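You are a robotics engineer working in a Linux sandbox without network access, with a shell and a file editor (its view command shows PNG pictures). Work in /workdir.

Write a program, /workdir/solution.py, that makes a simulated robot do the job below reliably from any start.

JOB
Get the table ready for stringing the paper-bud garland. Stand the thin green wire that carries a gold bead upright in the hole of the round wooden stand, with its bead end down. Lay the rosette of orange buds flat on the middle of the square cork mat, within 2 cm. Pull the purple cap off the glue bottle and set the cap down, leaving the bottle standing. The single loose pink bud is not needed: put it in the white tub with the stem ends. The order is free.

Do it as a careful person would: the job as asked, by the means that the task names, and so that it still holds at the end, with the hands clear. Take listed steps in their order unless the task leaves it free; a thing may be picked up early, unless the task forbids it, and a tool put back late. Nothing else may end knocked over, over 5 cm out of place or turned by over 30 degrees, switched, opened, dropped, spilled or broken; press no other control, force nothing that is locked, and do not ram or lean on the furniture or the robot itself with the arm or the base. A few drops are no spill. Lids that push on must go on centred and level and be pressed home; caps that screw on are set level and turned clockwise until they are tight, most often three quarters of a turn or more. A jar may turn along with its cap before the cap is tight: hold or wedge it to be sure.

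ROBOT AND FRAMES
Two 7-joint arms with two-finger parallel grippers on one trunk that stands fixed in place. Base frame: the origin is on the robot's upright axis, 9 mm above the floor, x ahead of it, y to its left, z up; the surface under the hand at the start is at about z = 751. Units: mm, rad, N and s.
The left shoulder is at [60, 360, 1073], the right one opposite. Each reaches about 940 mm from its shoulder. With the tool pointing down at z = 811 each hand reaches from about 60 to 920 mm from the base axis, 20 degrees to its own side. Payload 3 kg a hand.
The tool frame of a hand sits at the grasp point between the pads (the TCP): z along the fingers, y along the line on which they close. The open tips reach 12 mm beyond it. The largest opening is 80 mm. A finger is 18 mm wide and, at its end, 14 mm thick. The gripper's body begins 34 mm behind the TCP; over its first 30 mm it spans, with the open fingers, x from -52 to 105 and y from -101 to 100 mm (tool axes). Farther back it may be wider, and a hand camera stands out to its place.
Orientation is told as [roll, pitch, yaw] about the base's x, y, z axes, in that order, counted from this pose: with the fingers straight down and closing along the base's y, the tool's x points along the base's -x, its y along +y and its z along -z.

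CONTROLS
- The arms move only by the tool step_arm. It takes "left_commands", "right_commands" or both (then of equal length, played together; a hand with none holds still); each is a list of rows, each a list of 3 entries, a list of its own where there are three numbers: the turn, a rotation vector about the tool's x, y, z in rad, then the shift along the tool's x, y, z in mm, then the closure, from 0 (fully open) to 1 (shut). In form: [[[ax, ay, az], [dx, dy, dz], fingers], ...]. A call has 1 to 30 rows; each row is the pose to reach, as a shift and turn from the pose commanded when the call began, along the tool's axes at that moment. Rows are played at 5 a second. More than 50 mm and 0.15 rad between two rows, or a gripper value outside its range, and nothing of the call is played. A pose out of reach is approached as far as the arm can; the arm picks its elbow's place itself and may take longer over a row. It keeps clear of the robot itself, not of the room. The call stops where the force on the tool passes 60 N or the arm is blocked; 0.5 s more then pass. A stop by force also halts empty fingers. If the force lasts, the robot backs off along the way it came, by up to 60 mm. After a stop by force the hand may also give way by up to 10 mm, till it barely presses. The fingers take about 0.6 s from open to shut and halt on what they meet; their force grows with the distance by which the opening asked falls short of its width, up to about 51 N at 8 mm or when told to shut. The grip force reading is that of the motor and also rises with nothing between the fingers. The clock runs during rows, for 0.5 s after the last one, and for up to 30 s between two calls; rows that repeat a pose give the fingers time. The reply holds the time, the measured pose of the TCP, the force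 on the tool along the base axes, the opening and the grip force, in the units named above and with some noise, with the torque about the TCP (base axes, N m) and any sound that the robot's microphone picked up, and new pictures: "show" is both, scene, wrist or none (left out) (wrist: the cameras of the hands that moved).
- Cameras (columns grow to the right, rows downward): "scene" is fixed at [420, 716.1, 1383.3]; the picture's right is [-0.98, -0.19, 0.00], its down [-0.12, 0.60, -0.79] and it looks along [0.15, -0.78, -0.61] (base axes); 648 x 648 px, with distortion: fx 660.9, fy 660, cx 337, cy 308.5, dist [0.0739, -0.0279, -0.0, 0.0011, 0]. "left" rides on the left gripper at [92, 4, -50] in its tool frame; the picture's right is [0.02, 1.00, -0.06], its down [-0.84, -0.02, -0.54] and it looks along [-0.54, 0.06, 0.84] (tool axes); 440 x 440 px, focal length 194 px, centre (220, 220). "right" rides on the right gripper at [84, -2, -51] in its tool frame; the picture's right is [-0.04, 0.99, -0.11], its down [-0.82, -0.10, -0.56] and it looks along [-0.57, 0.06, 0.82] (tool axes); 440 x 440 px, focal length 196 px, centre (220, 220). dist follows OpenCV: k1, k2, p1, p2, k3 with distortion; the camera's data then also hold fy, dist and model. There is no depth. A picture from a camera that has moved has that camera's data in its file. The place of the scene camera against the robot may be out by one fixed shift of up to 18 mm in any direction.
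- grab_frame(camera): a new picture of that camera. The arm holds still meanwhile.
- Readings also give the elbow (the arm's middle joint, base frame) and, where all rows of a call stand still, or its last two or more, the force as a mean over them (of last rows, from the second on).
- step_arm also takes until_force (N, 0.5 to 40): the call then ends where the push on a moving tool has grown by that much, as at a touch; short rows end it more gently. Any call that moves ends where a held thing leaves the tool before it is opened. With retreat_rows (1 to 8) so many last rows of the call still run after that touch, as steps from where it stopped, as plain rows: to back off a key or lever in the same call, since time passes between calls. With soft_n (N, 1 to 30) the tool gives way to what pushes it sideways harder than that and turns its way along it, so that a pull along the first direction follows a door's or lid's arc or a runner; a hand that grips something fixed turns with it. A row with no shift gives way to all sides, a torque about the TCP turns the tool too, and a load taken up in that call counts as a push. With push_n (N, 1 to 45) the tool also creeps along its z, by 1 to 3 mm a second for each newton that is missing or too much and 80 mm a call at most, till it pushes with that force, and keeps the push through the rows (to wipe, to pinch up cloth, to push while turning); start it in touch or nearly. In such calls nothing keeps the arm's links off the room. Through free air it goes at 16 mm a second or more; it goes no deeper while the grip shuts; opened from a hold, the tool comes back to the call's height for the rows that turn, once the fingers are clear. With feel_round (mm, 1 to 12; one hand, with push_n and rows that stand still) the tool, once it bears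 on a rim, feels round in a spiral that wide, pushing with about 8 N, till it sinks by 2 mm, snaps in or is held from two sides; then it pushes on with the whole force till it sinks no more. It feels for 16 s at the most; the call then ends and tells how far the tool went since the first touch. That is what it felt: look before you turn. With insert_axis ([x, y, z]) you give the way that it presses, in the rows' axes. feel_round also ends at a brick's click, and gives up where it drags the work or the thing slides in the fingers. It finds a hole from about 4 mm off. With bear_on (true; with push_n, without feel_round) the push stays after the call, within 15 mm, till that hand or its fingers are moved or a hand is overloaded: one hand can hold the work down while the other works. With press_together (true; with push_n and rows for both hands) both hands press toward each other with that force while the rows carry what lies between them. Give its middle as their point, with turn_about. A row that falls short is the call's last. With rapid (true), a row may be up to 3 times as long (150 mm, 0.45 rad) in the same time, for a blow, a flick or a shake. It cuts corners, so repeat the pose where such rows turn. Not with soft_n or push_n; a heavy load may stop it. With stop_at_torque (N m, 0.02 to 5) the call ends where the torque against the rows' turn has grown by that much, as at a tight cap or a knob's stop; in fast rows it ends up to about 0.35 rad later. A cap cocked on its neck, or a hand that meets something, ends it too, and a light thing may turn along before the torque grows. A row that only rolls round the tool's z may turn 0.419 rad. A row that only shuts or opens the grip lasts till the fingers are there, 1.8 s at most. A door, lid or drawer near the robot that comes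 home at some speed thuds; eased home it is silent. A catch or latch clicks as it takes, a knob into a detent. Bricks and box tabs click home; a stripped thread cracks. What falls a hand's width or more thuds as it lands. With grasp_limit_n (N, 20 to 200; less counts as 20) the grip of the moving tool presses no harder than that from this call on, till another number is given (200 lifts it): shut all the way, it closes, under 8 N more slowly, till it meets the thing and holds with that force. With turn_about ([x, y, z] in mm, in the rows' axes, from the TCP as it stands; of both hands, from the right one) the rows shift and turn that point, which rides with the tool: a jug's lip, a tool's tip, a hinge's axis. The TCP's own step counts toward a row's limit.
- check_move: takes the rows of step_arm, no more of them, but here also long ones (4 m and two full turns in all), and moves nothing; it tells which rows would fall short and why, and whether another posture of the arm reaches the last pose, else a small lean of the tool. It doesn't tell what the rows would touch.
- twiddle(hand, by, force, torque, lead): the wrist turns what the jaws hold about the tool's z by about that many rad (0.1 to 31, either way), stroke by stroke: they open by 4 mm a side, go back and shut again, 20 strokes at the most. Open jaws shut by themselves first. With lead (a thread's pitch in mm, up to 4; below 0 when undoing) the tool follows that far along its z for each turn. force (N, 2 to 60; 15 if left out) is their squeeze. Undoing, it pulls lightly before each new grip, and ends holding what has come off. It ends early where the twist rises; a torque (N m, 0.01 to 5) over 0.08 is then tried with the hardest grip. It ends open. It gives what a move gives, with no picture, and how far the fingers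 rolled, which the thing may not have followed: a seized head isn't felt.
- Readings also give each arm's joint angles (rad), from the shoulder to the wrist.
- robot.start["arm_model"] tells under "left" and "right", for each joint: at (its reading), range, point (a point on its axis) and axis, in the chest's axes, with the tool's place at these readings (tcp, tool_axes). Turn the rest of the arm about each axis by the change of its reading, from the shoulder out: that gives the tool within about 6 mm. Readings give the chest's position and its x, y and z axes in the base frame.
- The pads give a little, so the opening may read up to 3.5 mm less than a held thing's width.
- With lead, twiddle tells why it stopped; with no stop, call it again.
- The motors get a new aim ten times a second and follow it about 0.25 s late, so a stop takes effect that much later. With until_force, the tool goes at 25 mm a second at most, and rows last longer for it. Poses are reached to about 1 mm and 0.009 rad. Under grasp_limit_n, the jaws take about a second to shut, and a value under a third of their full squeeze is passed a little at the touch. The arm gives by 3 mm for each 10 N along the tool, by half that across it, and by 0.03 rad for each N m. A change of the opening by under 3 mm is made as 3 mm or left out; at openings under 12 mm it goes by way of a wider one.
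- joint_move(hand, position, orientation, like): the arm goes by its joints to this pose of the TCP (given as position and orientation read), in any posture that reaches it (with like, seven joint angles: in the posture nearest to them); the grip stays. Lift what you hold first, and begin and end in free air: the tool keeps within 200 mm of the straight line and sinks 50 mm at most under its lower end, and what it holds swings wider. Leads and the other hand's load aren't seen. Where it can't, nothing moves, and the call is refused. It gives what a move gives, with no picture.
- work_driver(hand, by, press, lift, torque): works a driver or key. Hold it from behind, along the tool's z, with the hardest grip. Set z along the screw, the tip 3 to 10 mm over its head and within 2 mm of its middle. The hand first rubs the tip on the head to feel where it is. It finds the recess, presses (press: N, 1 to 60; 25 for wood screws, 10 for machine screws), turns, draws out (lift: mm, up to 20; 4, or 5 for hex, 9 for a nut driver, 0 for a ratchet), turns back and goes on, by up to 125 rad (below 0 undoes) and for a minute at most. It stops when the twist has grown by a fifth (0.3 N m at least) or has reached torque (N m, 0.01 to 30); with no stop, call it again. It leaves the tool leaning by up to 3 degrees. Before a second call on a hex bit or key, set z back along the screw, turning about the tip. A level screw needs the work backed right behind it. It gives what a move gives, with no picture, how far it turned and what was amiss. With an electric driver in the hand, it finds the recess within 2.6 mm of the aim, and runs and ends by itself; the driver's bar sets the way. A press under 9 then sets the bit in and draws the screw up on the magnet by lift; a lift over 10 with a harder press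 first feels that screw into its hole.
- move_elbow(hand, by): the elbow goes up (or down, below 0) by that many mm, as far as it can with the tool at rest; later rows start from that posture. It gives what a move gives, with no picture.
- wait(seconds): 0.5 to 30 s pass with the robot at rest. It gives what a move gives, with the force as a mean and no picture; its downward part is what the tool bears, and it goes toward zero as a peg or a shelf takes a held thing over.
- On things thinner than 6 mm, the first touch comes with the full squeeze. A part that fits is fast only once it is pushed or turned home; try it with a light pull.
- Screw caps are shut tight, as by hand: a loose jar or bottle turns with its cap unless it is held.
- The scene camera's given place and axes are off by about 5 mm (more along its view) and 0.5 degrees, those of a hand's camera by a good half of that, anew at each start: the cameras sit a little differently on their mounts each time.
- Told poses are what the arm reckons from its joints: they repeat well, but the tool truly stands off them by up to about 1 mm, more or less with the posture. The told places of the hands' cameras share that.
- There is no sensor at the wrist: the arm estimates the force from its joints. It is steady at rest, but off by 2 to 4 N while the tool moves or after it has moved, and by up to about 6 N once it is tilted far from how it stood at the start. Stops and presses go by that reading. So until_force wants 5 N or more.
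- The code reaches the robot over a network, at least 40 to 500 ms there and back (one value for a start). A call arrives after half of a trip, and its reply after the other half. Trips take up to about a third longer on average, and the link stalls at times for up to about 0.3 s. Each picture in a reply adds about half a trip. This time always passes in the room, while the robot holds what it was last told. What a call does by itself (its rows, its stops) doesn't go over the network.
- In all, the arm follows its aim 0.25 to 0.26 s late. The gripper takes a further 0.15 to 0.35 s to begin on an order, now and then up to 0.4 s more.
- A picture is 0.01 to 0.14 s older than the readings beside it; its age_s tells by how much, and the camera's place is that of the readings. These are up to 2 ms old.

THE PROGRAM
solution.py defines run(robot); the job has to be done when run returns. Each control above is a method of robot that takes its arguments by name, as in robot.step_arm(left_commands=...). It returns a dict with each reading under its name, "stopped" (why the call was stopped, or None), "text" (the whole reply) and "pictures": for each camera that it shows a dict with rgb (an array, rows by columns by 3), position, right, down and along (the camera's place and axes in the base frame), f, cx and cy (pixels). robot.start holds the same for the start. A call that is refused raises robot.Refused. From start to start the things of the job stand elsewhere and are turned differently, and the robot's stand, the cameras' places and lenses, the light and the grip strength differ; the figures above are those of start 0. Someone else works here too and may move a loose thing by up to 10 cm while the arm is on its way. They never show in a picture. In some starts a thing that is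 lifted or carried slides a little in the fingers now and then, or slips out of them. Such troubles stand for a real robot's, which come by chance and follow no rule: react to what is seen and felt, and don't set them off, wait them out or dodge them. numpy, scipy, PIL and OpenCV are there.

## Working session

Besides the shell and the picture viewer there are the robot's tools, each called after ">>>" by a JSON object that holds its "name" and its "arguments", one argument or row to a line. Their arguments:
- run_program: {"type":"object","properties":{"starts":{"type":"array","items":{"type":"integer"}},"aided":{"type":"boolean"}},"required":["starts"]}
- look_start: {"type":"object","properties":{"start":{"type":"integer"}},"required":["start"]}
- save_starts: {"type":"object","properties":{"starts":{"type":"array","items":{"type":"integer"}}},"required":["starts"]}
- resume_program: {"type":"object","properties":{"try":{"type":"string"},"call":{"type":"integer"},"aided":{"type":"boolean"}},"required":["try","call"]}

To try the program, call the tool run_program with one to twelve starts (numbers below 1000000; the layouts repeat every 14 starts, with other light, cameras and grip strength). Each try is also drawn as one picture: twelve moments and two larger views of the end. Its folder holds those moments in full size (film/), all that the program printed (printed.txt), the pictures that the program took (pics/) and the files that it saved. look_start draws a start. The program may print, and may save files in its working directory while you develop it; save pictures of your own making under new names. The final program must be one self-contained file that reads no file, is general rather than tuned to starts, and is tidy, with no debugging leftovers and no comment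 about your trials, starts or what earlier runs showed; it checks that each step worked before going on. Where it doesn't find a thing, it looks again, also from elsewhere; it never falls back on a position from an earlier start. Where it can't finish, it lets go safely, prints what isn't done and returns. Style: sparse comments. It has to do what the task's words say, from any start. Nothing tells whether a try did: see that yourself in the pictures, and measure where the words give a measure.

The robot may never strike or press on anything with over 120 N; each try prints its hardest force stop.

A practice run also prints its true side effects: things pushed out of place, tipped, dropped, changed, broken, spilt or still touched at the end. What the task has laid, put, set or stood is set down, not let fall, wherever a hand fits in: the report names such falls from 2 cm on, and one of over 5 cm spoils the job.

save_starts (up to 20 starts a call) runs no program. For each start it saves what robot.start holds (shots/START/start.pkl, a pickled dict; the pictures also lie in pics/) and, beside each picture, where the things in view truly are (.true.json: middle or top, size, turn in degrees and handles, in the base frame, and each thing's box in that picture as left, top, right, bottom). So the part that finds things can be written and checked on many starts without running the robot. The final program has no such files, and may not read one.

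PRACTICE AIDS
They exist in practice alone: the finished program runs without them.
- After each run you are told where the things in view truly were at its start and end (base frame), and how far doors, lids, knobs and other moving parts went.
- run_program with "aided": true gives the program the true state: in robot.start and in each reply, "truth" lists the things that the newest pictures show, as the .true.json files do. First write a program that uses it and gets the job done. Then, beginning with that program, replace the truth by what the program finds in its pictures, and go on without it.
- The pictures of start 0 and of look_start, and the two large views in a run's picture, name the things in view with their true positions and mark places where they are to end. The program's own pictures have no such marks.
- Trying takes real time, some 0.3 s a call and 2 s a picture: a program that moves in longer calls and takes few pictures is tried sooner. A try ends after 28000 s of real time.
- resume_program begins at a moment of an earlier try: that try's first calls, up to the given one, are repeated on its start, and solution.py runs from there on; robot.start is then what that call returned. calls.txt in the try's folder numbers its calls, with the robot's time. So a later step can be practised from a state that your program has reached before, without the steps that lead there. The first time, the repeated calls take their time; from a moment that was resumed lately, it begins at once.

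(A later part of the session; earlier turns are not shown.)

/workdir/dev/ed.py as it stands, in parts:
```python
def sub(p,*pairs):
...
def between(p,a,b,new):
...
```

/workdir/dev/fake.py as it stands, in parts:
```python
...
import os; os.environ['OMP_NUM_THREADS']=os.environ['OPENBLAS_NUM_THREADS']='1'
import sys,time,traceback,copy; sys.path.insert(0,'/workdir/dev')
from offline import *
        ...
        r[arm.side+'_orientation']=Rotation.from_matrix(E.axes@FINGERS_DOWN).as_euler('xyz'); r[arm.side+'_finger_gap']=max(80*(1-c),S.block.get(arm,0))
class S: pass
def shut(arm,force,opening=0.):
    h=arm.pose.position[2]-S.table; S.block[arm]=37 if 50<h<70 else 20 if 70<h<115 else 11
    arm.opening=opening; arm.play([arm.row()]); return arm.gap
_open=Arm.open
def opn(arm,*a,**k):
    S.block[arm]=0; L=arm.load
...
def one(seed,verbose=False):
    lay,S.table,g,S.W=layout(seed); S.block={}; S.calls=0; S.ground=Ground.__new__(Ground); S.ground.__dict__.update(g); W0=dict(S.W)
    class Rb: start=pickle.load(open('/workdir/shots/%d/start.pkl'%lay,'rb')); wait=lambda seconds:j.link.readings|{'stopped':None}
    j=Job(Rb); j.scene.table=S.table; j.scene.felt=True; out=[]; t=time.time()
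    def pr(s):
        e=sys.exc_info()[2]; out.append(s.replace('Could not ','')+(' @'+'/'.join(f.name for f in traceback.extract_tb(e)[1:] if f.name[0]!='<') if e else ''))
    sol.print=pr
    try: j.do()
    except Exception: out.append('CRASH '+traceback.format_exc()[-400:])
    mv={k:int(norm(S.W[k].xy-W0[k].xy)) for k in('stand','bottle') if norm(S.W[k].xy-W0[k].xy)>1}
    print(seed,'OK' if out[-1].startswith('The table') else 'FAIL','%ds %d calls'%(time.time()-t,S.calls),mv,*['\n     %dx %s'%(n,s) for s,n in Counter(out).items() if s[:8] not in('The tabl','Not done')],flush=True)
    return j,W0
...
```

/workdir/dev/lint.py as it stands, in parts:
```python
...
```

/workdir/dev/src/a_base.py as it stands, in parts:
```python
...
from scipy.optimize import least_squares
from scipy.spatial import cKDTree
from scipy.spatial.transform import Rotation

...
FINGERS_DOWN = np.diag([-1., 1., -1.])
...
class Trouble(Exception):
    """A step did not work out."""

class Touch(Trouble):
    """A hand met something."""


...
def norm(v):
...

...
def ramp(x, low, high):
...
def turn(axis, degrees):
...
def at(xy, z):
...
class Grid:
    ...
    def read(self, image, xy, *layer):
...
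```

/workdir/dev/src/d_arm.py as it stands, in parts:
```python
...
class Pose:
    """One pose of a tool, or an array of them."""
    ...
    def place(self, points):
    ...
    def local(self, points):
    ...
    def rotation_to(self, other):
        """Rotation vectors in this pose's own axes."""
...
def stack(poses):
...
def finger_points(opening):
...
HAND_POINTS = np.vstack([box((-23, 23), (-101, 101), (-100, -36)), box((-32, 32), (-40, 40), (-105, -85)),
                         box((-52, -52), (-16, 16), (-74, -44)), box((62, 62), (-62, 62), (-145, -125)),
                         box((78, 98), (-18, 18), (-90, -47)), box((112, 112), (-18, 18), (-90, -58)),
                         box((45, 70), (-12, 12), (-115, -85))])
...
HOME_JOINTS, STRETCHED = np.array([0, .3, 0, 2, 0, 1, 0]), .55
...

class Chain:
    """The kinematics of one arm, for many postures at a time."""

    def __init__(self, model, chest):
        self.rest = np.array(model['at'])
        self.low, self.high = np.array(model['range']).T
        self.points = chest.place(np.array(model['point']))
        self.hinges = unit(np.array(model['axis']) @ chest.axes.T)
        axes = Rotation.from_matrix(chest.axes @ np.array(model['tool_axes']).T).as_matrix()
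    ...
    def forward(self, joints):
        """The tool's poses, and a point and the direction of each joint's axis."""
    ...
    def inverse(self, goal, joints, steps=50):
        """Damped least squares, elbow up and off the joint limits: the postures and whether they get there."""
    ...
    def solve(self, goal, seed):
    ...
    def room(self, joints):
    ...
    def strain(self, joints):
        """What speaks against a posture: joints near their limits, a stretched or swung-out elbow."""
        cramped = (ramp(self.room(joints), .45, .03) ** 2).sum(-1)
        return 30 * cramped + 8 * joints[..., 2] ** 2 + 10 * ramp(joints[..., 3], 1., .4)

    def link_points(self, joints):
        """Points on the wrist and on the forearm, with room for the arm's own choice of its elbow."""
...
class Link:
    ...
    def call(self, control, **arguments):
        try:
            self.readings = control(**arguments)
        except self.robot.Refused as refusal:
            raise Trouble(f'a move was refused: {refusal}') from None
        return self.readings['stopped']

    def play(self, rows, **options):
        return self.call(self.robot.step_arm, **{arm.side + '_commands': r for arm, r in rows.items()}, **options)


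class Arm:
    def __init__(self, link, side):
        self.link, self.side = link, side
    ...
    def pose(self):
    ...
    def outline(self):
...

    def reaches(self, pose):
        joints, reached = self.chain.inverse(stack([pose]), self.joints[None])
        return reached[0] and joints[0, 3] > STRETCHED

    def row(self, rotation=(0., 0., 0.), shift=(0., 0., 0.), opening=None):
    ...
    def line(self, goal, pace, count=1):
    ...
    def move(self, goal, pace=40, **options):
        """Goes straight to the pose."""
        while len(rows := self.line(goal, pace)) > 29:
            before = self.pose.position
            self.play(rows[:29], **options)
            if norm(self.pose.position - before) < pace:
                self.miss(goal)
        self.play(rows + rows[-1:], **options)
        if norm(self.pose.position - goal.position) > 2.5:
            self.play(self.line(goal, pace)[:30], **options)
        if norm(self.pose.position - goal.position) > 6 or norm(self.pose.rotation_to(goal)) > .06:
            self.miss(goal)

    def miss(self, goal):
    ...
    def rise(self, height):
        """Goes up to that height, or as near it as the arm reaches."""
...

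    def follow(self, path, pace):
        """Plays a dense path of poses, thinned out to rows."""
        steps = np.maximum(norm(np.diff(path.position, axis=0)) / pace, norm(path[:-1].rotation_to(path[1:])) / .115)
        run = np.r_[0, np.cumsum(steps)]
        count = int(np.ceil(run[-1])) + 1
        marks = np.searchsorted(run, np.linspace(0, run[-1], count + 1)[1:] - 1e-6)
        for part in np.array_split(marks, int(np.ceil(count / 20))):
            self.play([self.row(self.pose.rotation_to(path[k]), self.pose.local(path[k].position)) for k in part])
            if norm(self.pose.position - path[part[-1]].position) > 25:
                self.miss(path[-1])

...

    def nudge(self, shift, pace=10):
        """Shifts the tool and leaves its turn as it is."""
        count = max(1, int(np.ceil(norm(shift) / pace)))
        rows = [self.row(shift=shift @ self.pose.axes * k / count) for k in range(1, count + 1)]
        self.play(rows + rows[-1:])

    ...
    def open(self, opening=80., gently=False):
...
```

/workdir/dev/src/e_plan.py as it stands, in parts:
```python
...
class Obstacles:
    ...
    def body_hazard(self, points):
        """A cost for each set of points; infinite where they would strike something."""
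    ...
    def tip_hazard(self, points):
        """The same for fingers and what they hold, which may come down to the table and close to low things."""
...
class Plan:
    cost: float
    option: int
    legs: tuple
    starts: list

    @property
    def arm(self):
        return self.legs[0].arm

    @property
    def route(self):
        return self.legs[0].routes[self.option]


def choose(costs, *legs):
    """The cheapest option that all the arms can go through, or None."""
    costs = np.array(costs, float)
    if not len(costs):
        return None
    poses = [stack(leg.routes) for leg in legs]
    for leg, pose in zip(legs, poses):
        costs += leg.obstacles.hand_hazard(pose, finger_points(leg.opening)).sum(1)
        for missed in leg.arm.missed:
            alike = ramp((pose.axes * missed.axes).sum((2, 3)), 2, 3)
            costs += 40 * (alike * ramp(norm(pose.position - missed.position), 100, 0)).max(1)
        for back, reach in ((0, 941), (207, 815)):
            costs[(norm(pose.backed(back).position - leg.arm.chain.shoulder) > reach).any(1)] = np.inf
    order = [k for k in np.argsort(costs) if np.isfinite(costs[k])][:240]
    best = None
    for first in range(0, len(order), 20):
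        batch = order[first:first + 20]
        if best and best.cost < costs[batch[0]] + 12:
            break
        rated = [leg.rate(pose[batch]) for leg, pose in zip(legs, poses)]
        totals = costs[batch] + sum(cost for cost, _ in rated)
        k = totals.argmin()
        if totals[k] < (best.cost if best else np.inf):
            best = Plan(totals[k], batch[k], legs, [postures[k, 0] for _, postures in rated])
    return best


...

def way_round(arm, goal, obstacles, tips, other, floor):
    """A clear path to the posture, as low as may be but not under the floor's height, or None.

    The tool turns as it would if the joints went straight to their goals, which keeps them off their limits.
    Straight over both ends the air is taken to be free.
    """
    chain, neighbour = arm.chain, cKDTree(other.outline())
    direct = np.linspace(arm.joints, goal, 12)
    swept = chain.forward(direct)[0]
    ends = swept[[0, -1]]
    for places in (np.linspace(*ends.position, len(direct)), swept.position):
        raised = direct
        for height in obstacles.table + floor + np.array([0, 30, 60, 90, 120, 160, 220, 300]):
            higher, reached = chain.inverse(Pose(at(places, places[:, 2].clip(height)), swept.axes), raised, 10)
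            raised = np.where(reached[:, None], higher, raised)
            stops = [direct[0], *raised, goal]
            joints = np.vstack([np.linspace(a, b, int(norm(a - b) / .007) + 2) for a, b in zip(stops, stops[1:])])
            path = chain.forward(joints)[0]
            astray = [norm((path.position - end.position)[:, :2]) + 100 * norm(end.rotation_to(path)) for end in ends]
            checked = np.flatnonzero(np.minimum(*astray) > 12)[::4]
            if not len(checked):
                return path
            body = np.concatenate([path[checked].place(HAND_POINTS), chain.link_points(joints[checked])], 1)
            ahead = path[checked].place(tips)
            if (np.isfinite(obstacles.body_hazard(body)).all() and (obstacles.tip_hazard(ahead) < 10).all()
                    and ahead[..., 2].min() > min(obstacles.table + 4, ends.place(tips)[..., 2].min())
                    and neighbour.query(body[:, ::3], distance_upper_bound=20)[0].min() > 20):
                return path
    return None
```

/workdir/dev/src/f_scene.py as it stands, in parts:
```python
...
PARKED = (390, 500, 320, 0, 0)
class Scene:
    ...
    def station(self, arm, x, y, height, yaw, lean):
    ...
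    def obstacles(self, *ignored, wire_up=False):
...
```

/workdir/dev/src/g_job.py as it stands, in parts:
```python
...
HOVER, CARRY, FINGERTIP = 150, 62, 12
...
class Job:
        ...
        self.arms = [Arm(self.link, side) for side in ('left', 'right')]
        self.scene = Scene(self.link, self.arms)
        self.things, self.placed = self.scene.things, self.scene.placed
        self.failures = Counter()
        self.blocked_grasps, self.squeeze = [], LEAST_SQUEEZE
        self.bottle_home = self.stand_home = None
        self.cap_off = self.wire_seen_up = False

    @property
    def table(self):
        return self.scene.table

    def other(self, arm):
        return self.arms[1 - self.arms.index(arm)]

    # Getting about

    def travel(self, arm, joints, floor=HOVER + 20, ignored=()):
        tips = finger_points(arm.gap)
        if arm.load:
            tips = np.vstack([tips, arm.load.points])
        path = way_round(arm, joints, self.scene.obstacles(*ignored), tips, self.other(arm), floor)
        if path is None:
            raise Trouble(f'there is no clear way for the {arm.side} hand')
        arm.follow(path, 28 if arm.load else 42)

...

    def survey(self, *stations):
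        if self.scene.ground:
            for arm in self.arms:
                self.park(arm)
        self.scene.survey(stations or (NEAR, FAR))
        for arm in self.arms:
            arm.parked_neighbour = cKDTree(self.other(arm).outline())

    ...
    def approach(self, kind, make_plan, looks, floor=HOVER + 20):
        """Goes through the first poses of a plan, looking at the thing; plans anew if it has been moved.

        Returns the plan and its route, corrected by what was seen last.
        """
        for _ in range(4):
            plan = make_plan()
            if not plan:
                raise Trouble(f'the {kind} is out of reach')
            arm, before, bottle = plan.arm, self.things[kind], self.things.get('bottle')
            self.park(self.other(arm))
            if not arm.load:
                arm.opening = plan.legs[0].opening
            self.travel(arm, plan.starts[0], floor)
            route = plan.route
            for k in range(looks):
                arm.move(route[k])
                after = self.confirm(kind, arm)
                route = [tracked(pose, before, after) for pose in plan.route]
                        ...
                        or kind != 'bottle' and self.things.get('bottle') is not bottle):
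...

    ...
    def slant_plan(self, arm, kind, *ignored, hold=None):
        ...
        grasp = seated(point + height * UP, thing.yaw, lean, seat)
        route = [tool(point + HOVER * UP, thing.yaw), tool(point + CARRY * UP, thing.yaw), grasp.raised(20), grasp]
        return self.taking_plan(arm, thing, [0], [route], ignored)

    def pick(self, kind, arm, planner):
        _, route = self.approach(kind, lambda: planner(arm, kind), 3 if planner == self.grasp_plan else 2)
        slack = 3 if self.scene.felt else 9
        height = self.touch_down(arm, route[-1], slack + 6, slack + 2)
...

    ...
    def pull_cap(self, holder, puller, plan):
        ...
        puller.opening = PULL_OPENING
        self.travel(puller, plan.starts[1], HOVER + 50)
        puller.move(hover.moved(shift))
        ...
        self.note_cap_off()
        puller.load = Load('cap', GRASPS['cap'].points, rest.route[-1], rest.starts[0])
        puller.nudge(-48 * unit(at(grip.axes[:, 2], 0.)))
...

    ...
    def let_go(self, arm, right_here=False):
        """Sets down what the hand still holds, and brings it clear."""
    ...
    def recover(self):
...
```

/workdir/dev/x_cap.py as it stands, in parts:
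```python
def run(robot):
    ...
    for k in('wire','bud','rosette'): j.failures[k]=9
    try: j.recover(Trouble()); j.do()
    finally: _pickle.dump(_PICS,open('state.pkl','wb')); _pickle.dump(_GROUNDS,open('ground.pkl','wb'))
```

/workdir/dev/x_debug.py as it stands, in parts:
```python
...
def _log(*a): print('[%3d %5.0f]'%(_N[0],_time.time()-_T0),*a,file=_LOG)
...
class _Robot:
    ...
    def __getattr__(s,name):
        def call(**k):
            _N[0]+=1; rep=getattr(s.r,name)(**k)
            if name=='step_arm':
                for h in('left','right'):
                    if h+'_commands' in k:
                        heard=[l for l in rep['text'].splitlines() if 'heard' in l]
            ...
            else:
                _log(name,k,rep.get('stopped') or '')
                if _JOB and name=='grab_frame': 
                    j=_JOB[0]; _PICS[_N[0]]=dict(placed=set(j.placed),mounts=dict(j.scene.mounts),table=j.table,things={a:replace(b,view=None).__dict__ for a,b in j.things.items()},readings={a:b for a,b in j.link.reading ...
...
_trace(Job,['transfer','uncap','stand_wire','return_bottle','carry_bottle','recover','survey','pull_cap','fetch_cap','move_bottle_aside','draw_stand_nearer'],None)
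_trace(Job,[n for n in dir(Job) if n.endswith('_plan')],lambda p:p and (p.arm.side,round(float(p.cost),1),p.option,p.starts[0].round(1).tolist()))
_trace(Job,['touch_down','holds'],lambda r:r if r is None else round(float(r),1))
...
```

```bash
cd /workdir && cp -r dev/src dev/src_048 && cat > /tmp/e.py <<'E'
import sys; sys.path.insert(0,'/workdir/dev')
from ed import *
sub('src/a_base.py',('''class Touch(Trouble):''','''class Refusal(Trouble):
    """The robot would not make a move."""


class Touch(Trouble):'''))
sub('src/d_arm.py',
('''        """What speaks against a posture: joints near their limits, a stretched or swung-out elbow."""
        cramped = (ramp(self.room(joints), .45, .03) ** 2).sum(-1)
        return 30 * cramped + 8 *''','''        """What speaks against a posture: joints near their limits, a singular wrist, a stretched or low elbow."""
        cramped = (ramp(self.room(joints), .45, .03) ** 2).sum(-1)
        singular = ramp(np.hypot(np.cos(joints[..., 4]), joints[..., 5] + .12), .5, .1)
        return 30 * cramped + 60 * singular + 8 *'''),
("raise Trouble(f'a move was refused: {refusal}')","raise Refusal(f'a move was refused: {refusal}')"),
("""    def play(self, rows, **options):
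        stopped = self.link.play({self: rows}, **options)
        if stopped:
            kind = Touch if 'as much as was asked' in stopped else Slip if 'left the tool' in stopped else Trouble
            raise kind(f'the {self.side} hand {stopped.split(";")[0]}')
""","""    def heed(self, stopped):
        if stopped:
            kind = Touch if 'as much as was asked' in stopped else Slip if 'left the tool' in stopped else Trouble
            if kind is Trouble:
                self.missed.append(self.pose)
            raise kind(f'the {self.side} hand {stopped.split(";")[0]}')

    def play(self, rows, **options):
        self.heed(self.link.play({self: rows}, **options))
"""),
('''        """Goes straight to the pose."""
        while len(rows := self.line(goal, pace)) > 29:''','''        """Goes straight to the pose, the slower the more its joints have to turn."""
        bend = abs(self.chain.inverse(stack([goal]), self.joints[None], 10)[0] - self.joints).max()
        while len(rows := self.line(goal, pace, min(1 + bend / .08, 20))) > 29:'''),
("""class Chain:""","""def filled(postures, step):
    return np.vstack([np.linspace(a, b, int(norm(a - b) / step) + 2) for a, b in zip(postures, postures[1:])])


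class Chain:"""))
between('src/d_arm.py','    def follow(self','    def nudge','''    def swing(self, joints):
        """Turns the joints straight to the posture."""
        goal = self.chain.forward(joints[None])[0][0]
        angles = Rotation.from_matrix(goal.axes @ FINGERS_DOWN).as_euler('xyz')
        try:
            self.heed(self.link.call(self.link.robot.joint_move, hand=self.side, position=goal.position.tolist(),
                                     orientation=angles.tolist(), like=joints.tolist()))
        except Refusal:
            path = self.chain.forward(filled([self.joints, joints], .04)[1:])[0]
            for part in np.array_split(np.arange(len(path.position)), len(path.position) // 25 + 1):
                self.play([self.row(self.pose.rotation_to(path[k]), self.pose.local(path[k].position)) for k in part])
        if norm(self.pose.position - goal.position) > 25:
            self.miss(goal)

''')
sub('src/e_plan.py',("    starts: list\n","    postures: list\n"),("[postures[k, 0] for _, postures in rated]","[postures[k] for _, postures in rated]"),
("""    @property
    def route(self):""","""    @property
    def start(self):
        return self.postures[0][0]

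    @property
    def route(self):"""))
between('src/e_plan.py','def way_round',None,'''def thinned(chain, stops, slack):
    """As few of the postures as keep the tool that near to its way."""
    def strays(part):
        ways = (chain.forward(filled(postures, .015))[0].position for postures in (part, [part[0], part[-1]]))
        offsets = distance_matrix(*ways)
        return max(offsets.min(0).max(), offsets.min(1).max()) > slack

    kept = [0]
    while (first := kept[-1]) < len(stops) - 1:
        lasts = range(len(stops) - 1, first + 1, -1)
        kept.append(next((last for last in lasts if not strays(stops[first:last + 1])), first + 1))
    return [stops[k] for k in kept]


def way_round(arm, goal, obstacles, tips, other, floor):
    """The postures of a clear way to the goal, as low as may be but not under the floor's height, or None.

    The tool turns as it would if the joints went straight to their goals, which keeps them off their limits.
    Straight over both ends the air is taken to be free.
    """
    def clear(stops):
        joints = filled(stops, .025)
        path = chain.forward(joints)[0]
        astray = [norm((path.position - end.position)[:, :2]) + 100 * norm(end.rotation_to(path)) for end in ends]
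        checked = np.minimum(*astray) > 12
        if not checked.any():
            return True
        body = np.concatenate([path[checked].place(HAND_POINTS), chain.link_points(joints[checked])], 1)
        ahead = path[checked].place(tips)
        return (np.isfinite(obstacles.body_hazard(body)).all() and (obstacles.tip_hazard(ahead) < 10).all()
                and ahead[..., 2].min() > min(obstacles.table + 10, ends.place(tips)[..., 2].min())
                and neighbour.query(body[:, ::3], distance_upper_bound=20)[0].min() > 20)

    chain, neighbour = arm.chain, cKDTree(other.outline())
    direct = np.linspace(arm.joints, goal, 12)
    swept = chain.forward(direct)[0]
    ends = swept[[0, -1]]
    for places in (np.linspace(*ends.position, len(direct)), swept.position):
        raised = direct
        for height in obstacles.table + floor + np.array([0, 30, 60, 90, 120, 160, 220, 300]):
            higher, reached = chain.inverse(Pose(at(places, places[:, 2].clip(height)), swept.axes), raised, 10)
            raised = np.where(reached[:, None], higher, raised)
            if clear(stops := [direct[0], *raised, goal]):
                fewer = (thinned(chain, stops, slack) for slack in (8 + floor / 14, 7))
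                return next(filter(clear, fewer), stops)[1:]
    return None
''')
sub('src/a_base.py',("import cKDTree\n","import cKDTree, distance_matrix\n"))
between('src/g_job.py','    def travel(self','    def survey','''    def travel(self, arm, joints, floor):
        if not arm.load and abs(arm.gap - arm.opening) > 4:
            arm.open(arm.opening)
        tips = finger_points(arm.gap)
        if arm.load:
            tips = np.vstack([tips, arm.load.points])
        for _ in range(3):
            stops = way_round(arm, joints, self.scene.obstacles(), tips, self.other(arm), floor)
            if not stops:
                break
            for stop in stops:
                arm.swing(stop)
                if not arm.stands_like(stop):
                    break
            else:
                return
        arm.missed.append(arm.chain.forward(joints[None])[0][0])
        raise Trouble(f'there is no clear way for the {arm.side} hand')

    def park(self, arm):
        if arm.load:
            self.let_go(arm)
        goal = self.scene.station(arm, *PARKED)
        joints = arm.chain.solve(goal, HOME_JOINTS)
        if norm(arm.pose.position - goal.position) > 40 or not arm.stands_like(joints):
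            arm.opening = 80.
            try:
                self.travel(arm, joints, HOVER + 50)
            except Trouble:
                arm.rise(goal.position[2])
                if self.other(arm).load or arm.pose.position[2] < self.table + 240:
                    raise
                arm.swing(joints)

''')
sub('src/d_arm.py',("""    def reaches(self, pose):""","""    def stands_like(self, joints):
        return abs(self.joints - joints).max() < .4

    def reaches(self, pose):"""))
import re
p='/workdir/dev/src/g_job.py'; s=open(p).read(); s=s.replace('plan.starts[0]','plan.start').replace('rest.starts[0]','rest.start').replace('plan.starts[1]','plan.postures[1][0]'); open(p,'w').write(s)
sub('src/g_job.py',
("grasp.raised(20), grasp]","grasp.raised(25), grasp]"),
("""        _, route = self.approach(kind, lambda: planner(arm, kind), 3 if planner == self.grasp_plan else 2)
""","""        aslant = planner != self.grasp_plan
        plan, route = self.approach(kind, lambda: planner(arm, kind), 3 - aslant)
        if aslant:
            self.travel(arm, arm.chain.solve(route[2], plan.postures[0][2]), 0)
"""))
sub('fake.py',("class S: pass\n","""class S: pass
def swing(arm,q):
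    r=arm.link.readings=dict(arm.link.readings); S.calls+=1; S.hops+=1; E=arm.chain.forward(q[None])[0][0]
    r[arm.side+'_position']=E.position; r[arm.side+'_joint angles']=q; r[arm.side+'_orientation']=Rotation.from_matrix(E.axes@FINGERS_DOWN).as_euler('xyz')
Arm.swing=swing
"""),("S.calls=0;","S.calls=S.hops=0;"),("'%ds %d calls'%(time.time()-t,S.calls)","'%ds %d calls %d hops'%(time.time()-t,S.calls,S.hops)"))
sub('x_debug.py',("            _N[0]+=1; rep=getattr(s.r,name)(**k)\n","""            _N[0]+=1
            try: rep=getattr(s.r,name)(**k)
            except s.Refused as e: _log('REFUSED',name,np.array(k.get('like',0)),str(e)[:300]); raise
"""),("            else:\n                _log(name,k,rep","""            elif name=='joint_move':
                h=k['hand']; dq=abs(np.array(k['like'])-rep[h+'_joint angles']).max()
                _log(h[0],0,'JM' if dq<.4 else 'JM-OFF %s'%tuple([np.round(k['like'],1).tolist()]),'%.2f'%dq,np.array(rep[h+'_position']),'gap',rep[h+'_finger_gap'],rep[h+'_grasp_force'],'q',np.array(rep[h+'_joint angles']),rep['stopped'] or '')
            else:
                _log(name,k,rep"""),("p.starts[0]","p.start"))
sub('x_cap.py',("j.recover(Trouble())","j.recover()"))
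E
python /tmp/e.py && python dev/mk.py x_debug && python dev/lint.py; (python dev/fake.py 0 10 > /tmp/f1.txt 2>&1 & python dev/fake.py 10 20 > /tmp/f2.txt 2>&1; wait); cat /tmp/f1.txt /tmp/f2.txt | cut -c1-200
```

```text
1934 lines
unused: ['__getitem__']
0 OK 10s 201 calls 65 hops {'stand': 30, 'bottle': 1}
1 OK 8s 163 calls 50 hops {'bottle': 1}
2 OK 10s 202 calls 66 hops {'stand': 21, 'bottle': 1}
3 OK 5s 127 calls 41 hops {}
4 OK 6s 166 calls 57 hops {'stand': 23}
5 OK 5s 128 calls 42 hops {}
6 OK 8s 162 calls 49 hops {}
7 OK 5s 129 calls 43 hops {}
8 OK 5s 134 calls 48 hops {}
9 OK 12s 166 calls 50 hops {'bottle': 2}
10 OK 5s 124 calls 38 hops {}
11 OK 5s 133 calls 47 hops {}
12 OK 8s 161 calls 48 hops {'bottle': 1}
13 OK 8s 169 calls 56 hops {}
14 OK 12s 168 calls 50 hops {'bottle': 1}
15 OK 5s 124 calls 38 hops {}
16 OK 8s 171 calls 56 hops {'bottle': 1}
17 OK 5s 132 calls 46 hops {}
18 OK 5s 124 calls 38 hops {}
19 OK 5s 126 calls 40 hops {}
```

```bash
cd /workdir && ls dev dev/src && wc -l dev/src/*.py && cat dev/src/d_arm.py
```

```text
dev:
crop.py
data.py
e_ros.py
ed.py
ev1.py
ev2.py
ev_all.py
ev_cap.py
ev_check.py
ev_flat.py
ev_held.py
ev_peck.py
ev_stand.py
ev_surv.py
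fake.py
gmap.py
grounds.pkl
holes.py
jumps.py
kin.py
layouts.pkl
lib0.py
lib1.py
lint.py
load.py
mk.py
mkres.py
mont.py
moves.py
offline.py
pecks.py
pics.py
ros_w.py
src
src_048
sum.py
t1.py
t2.py
t3.py
tab.py
tab2.py
tr.sh
why.py
x_cap.py
x_debug.py
x_draw.py
x_e.py
x_geo.py
x_jm.py
x_reach.py
x_survey.py
x_thr.py
x_wire.py

dev/src:
a_base.py
b_view.py
c_find.py
d_arm.py
e_plan.py
f_scene.py
g_job.py
  138 dev/src/a_base.py
  119 dev/src/b_view.py
  270 dev/src/c_find.py
  292 dev/src/d_arm.py
  217 dev/src/e_plan.py
  123 dev/src/f_scene.py
  700 dev/src/g_job.py
 1859 total


# ---------------------------------------------------------------- the arms

@dataclass
class Pose:
    """One pose of a tool, or an array of them."""
    position: np.ndarray
    axes: np.ndarray

    def __getitem__(self, index):
        return Pose(self.position[index], self.axes[index])

    def moved(self, shift):
        return Pose(self.position + shift, self.axes)

    def raised(self, by):
        return self.moved(by * UP)

    def backed(self, by):
        return self.moved(-by * self.axes[..., 2])

    def turned(self, rotation, about):
        return Pose(about + rotation @ (self.position - about), rotation @ self.axes)

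    def place(self, points):
        return self.position[..., None, :] + points @ np.swapaxes(self.axes, -1, -2)

    def local(self, points):
        return (points - self.position) @ self.axes

    def rotation_to(self, other):
        """Rotation vectors in this pose's own axes."""
        return Rotation.from_matrix(np.swapaxes(self.axes, -1, -2) @ other.axes).as_rotvec()


def tool(position, yaw=0., lean=0., spin=0.):
    """The fingers point down, leaning toward the yaw; without spin the camera is on the lower side."""
    return Pose(np.array(position, float), turn('z', yaw) @ turn('y', -lean) @ FINGERS_DOWN @ turn('z', spin))


def stack(poses):
    poses = [stack(pose) if isinstance(pose, (list, tuple)) else pose for pose in poses]
    return Pose(np.array([pose.position for pose in poses]), np.array([pose.axes for pose in poses]))


def box(*spans):
    ticks = [np.linspace(low, high, int(np.ceil((high - low) / 23)) + 1) for low, high in spans]
    return np.stack(np.meshgrid(*ticks), -1).reshape(-1, 3)


def finger_points(opening):
    finger = box((-9, 9), (opening / 2, opening / 2 + 14), (-34, 12))
    return np.vstack([finger, finger * [1, -1, 1]])


HAND_POINTS = np.vstack([box((-23, 23), (-101, 101), (-100, -36)), box((-32, 32), (-40, 40), (-105, -85)),
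                         box((-52, -52), (-16, 16), (-74, -44)), box((62, 62), (-62, 62), (-145, -125)),
                         box((78, 98), (-18, 18), (-90, -47)), box((112, 112), (-18, 18), (-90, -58)),
                         box((45, 70), (-12, 12), (-115, -85))])
BALL = np.vstack([-UP, UP, *[at(circles(np.cos(a), 8)[0], np.sin(a)) for a in (-.8, 0, .8)]])
# Balls that make up the forearm: toward the elbow, to the inner side, radius.
FOREARM = np.array([[0, 78, 60], [0, 40, 60], [0, 0, 56], [70, 92, 40], [120, 85, 40], [180, 50, 54], [230, 0, 62]])
HOME_JOINTS, STRETCHED = np.array([0, .3, 0, 2, 0, 1, 0]), .55
SEEDS = np.array([[0, .5, 0, 2, roll, .8, spin] for roll in (-1.5, 0, 1.5) for spin in (-2.6, -.8, 1)])


def filled(postures, step):
    return np.vstack([np.linspace(a, b, int(norm(a - b) / step) + 2) for a, b in zip(postures, postures[1:])])


class Chain:
    """The kinematics of one arm, for many postures at a time."""

    def __init__(self, model, chest):
        self.rest = np.array(model['at'])
        self.low, self.high = np.array(model['range']).T
        self.points = chest.place(np.array(model['point']))
        self.hinges = unit(np.array(model['axis']) @ chest.axes.T)
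        axes = Rotation.from_matrix(chest.axes @ np.array(model['tool_axes']).T).as_matrix()
        self.tool = Pose(chest.place(np.array([model['tcp']]))[0], axes)
        self.shoulder = self.points[0]

    def forward(self, joints):
        """The tool's poses, and a point and the direction of each joint's axis."""
        rotation, shift = np.tile(np.eye(3), (len(joints), 1, 1)), np.zeros((len(joints), 3))
        points, hinges = [], []
        for point, hinge, angle in zip(self.points, self.hinges, (joints - self.rest).T[..., None, None]):
            points.append(rotation @ point + shift)
            hinges.append(rotation @ hinge)
            cross = np.cross(np.eye(3), hinge)
            rotation = rotation @ (np.eye(3) + np.sin(angle) * cross + (1 - np.cos(angle)) * cross @ cross)
            shift = points[-1] - rotation @ point
        pose = Pose(rotation @ self.tool.position + shift, rotation @ self.tool.axes)
        return pose, np.stack(points, 1), np.stack(hinges, 1)

    def inverse(self, goal, joints, steps=50):
        """Damped least squares, elbow up and off the joint limits: the postures and whether they get there."""
        for left in range(steps, -1, -1):
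            pose, points, hinges = self.forward(joints)
            twist = Rotation.from_matrix(goal.axes @ np.swapaxes(pose.axes, 1, 2)).as_rotvec()
            error = np.c_[(goal.position - pose.position) / 300, twist]
            if not left:
                return joints, norm(error) < .004
            lever = np.concatenate([np.cross(hinges, pose.position[:, None] - points) / 300, hinges], 2)
            jacobian = np.swapaxes(lever, 1, 2)
            solver = lever @ np.linalg.inv(jacobian @ lever + (.02 if left > 15 else .002) * np.eye(6))
            pull = .6 * (np.maximum(self.low + .35 - joints, 0) - np.maximum(joints - self.high + .35, 0))
            pull[:, 2] -= .15 * joints[:, 2]
            pull *= left > 10
            step = (solver @ (error[..., None] - jacobian @ pull[..., None]))[..., 0] + pull
            step /= np.maximum(1, abs(step).max(1, keepdims=True) / .35)
            joints = np.clip(joints + step, self.low + .03, self.high - .03)

    def solve(self, goal, seed):
        joints, reached = self.inverse(stack([goal]), seed[None])
        if not reached[0]:
            raise Trouble('a pose is out of reach')
        return joints[0]

    def room(self, joints):
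        return np.minimum(joints - self.low, self.high - joints)

    def strain(self, joints):
        """What speaks against a posture: joints near their limits, a singular wrist, a stretched or low elbow."""
        cramped = (ramp(self.room(joints), .45, .03) ** 2).sum(-1)
        singular = ramp(np.hypot(np.cos(joints[..., 4]), joints[..., 5] + .12), .5, .1)
        return 30 * cramped + 60 * singular + 8 * joints[..., 2] ** 2 + 10 * ramp(joints[..., 3], 1., .4)

    def link_points(self, joints):
        """Points on the wrist and on the forearm, with room for the arm's own choice of its elbow."""
        pose, points, hinges = self.forward(joints)
        along = hinges[:, 4] * np.sign(self.hinges[4] @ (self.points[3] - self.points[5]))
        inward = hinges[:, 5] * -np.sign(self.shoulder[1])
        forearm = points[:, 5, None] + FOREARM[:, :1] * along[:, None] + FOREARM[:, 1:2] * inward[:, None]
        knuckle = (forearm[:, :1] - pose.position[:, None]) @ pose.axes
        swung = np.concatenate([pose.place(knuckle @ turn('z', angle)) for angle in (-30, 30)], 1)
        balls = (pose.place(np.outer((-135, -180, -225, -250), UP))[:, :, None] + 52 * BALL,
                 forearm[:, :, None] + FOREARM[:, 2, None, None] * BALL, swung[:, :, None] + FOREARM[0, 2] * BALL)
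        return np.concatenate(balls, 1).reshape(len(joints), -1, 3)


class Link:
    """The robot, with its latest readings."""

    def __init__(self, robot):
        self.robot, self.readings = robot, robot.start

    def call(self, control, **arguments):
        try:
            self.readings = control(**arguments)
        except self.robot.Refused as refusal:
            raise Refusal(f'a move was refused: {refusal}') from None
        return self.readings['stopped']

    def play(self, rows, **options):
        return self.call(self.robot.step_arm, **{arm.side + '_commands': r for arm, r in rows.items()}, **options)


class Arm:
    def __init__(self, link, side):
        self.link, self.side = link, side
        self.outward = 1 if side == 'left' else -1
        chest = Pose(np.array(link.readings['chest position']), np.array(link.readings['chest axes']).T)
        self.chain = Chain(link.readings['arm_model'][side], chest)
        self.opening = 80.
        self.load = self.parked_neighbour = None
        self.missed = []

    def reading(self, name):
        return np.array(self.link.readings[f'{self.side}_{name}'], float)

    @property
    def pose(self):
        axes = Rotation.from_euler('xyz', self.reading('orientation')).as_matrix() @ FINGERS_DOWN
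        return Pose(self.reading('position'), axes)

    @property
    def joints(self):
        return self.reading('joint angles')

    @property
    def gap(self):
        return float(self.reading('finger_gap'))

    def outline(self):
        return np.vstack([self.pose.place(HAND_POINTS), self.chain.link_points(self.joints[None])[0]])

    def stands_like(self, joints):
        return abs(self.joints - joints).max() < .4

    def reaches(self, pose):
        joints, reached = self.chain.inverse(stack([pose]), self.joints[None])
        return reached[0] and joints[0, 3] > STRETCHED

    def row(self, rotation=(0., 0., 0.), shift=(0., 0., 0.), opening=None):
        return [[*map(float, rotation)], [*map(float, shift)], 1 - (opening or self.opening) / 80]

    def line(self, goal, pace, count=1):
        rotation, shift = self.pose.rotation_to(goal), self.pose.local(goal.position)
        count = int(np.ceil(max(count, norm(shift) / pace, norm(rotation) / .13)))
        return [self.row(rotation * k / count, shift * k / count) for k in range(1, count + 1)]

    def heed(self, stopped):
        if stopped:
            kind = Touch if 'as much as was asked' in stopped else Slip if 'left the tool' in stopped else Trouble
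            if kind is Trouble:
                self.missed.append(self.pose)
            raise kind(f'the {self.side} hand {stopped.split(";")[0]}')

    def play(self, rows, **options):
        self.heed(self.link.play({self: rows}, **options))

    def move(self, goal, pace=40, **options):
        """Goes straight to the pose, the slower the more its joints have to turn."""
        bend = abs(self.chain.inverse(stack([goal]), self.joints[None], 10)[0] - self.joints).max()
        while len(rows := self.line(goal, pace, min(1 + bend / .08, 20))) > 29:
            before = self.pose.position
            self.play(rows[:29], **options)
            if norm(self.pose.position - before) < pace:
                self.miss(goal)
        self.play(rows + rows[-1:], **options)
        if norm(self.pose.position - goal.position) > 2.5:
            self.play(self.line(goal, pace)[:30], **options)
        if norm(self.pose.position - goal.position) > 6 or norm(self.pose.rotation_to(goal)) > .06:
            self.miss(goal)

    def miss(self, goal):
        self.missed.append(goal)
        raise Trouble(f'the {self.side} hand fell short of a pose')

    def rise(self, height):
        """Goes up to that height, or as near it as the arm reaches."""
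        poses = (self.pose.raised(by) for by in np.arange(height - self.pose.position[2], 10, -20))
        if pose := next(filter(self.reaches, poses), None):
            self.move(pose)

    def settle(self, goal):
        """Goes to the pose as exactly as the arm can; it makes no move at all for a very small step."""
        self.move(goal.raised(2), 10)
        for height in (0, 2, 0):
            if norm((self.pose.position - goal.position)[:2]) > .4:
                self.move(goal.raised(height), 10)

    def swing(self, joints):
        """Turns the joints straight to the posture."""
        goal = self.chain.forward(joints[None])[0][0]
        angles = Rotation.from_matrix(goal.axes @ FINGERS_DOWN).as_euler('xyz')
        try:
            self.heed(self.link.call(self.link.robot.joint_move, hand=self.side, position=goal.position.tolist(),
                                     orientation=angles.tolist(), like=joints.tolist()))
        except Refusal:
            path = self.chain.forward(filled([self.joints, joints], .04)[1:])[0]
            for part in np.array_split(np.arange(len(path.position)), len(path.position) // 25 + 1):
                self.play([self.row(self.pose.rotation_to(path[k]), self.pose.local(path[k].position)) for k in part])
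        if norm(self.pose.position - goal.position) > 25:
            self.miss(goal)

    def nudge(self, shift, pace=10):
        """Shifts the tool and leaves its turn as it is."""
        count = max(1, int(np.ceil(norm(shift) / pace)))
        rows = [self.row(shift=shift @ self.pose.axes * k / count) for k in range(1, count + 1)]
        self.play(rows + rows[-1:])

    def feel(self, shift, force=5, pace=1):
        """Shifts the tool slowly; tells whether it met something."""
        count = min(30, int(np.ceil(norm(shift) / pace)))
        rows = [self.row(shift=shift @ self.pose.axes * k / count) for k in range(1, count + 1)]
        try:
            self.play(rows, until_force=force)
        except Touch:
            return True
        return False

    def open(self, opening=80., gently=False):
        self.opening, self.load = opening, None
        self.link.play({self: [self.row(opening=min(self.gap + 6, opening))] * 3 * gently + [self.row()] * 2})
        if self.gap < opening - 6:
            self.link.play({self: [self.row()] * 3})

    def shut(self, force, opening=0.):
        self.opening = opening
        self.play([self.row()] * 4, grasp_limit_n=force)
        return self.gap

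    def pinch(self, opening):
        """Closes on a soft thing, whose giving way may be taken for a slip; tells whether it kept to the opening."""
        self.opening = opening
        self.link.play({self: [self.row()] * 4})
        if self.gap < opening - 1.5:
            self.opening = self.gap
        return self.opening == opening
```

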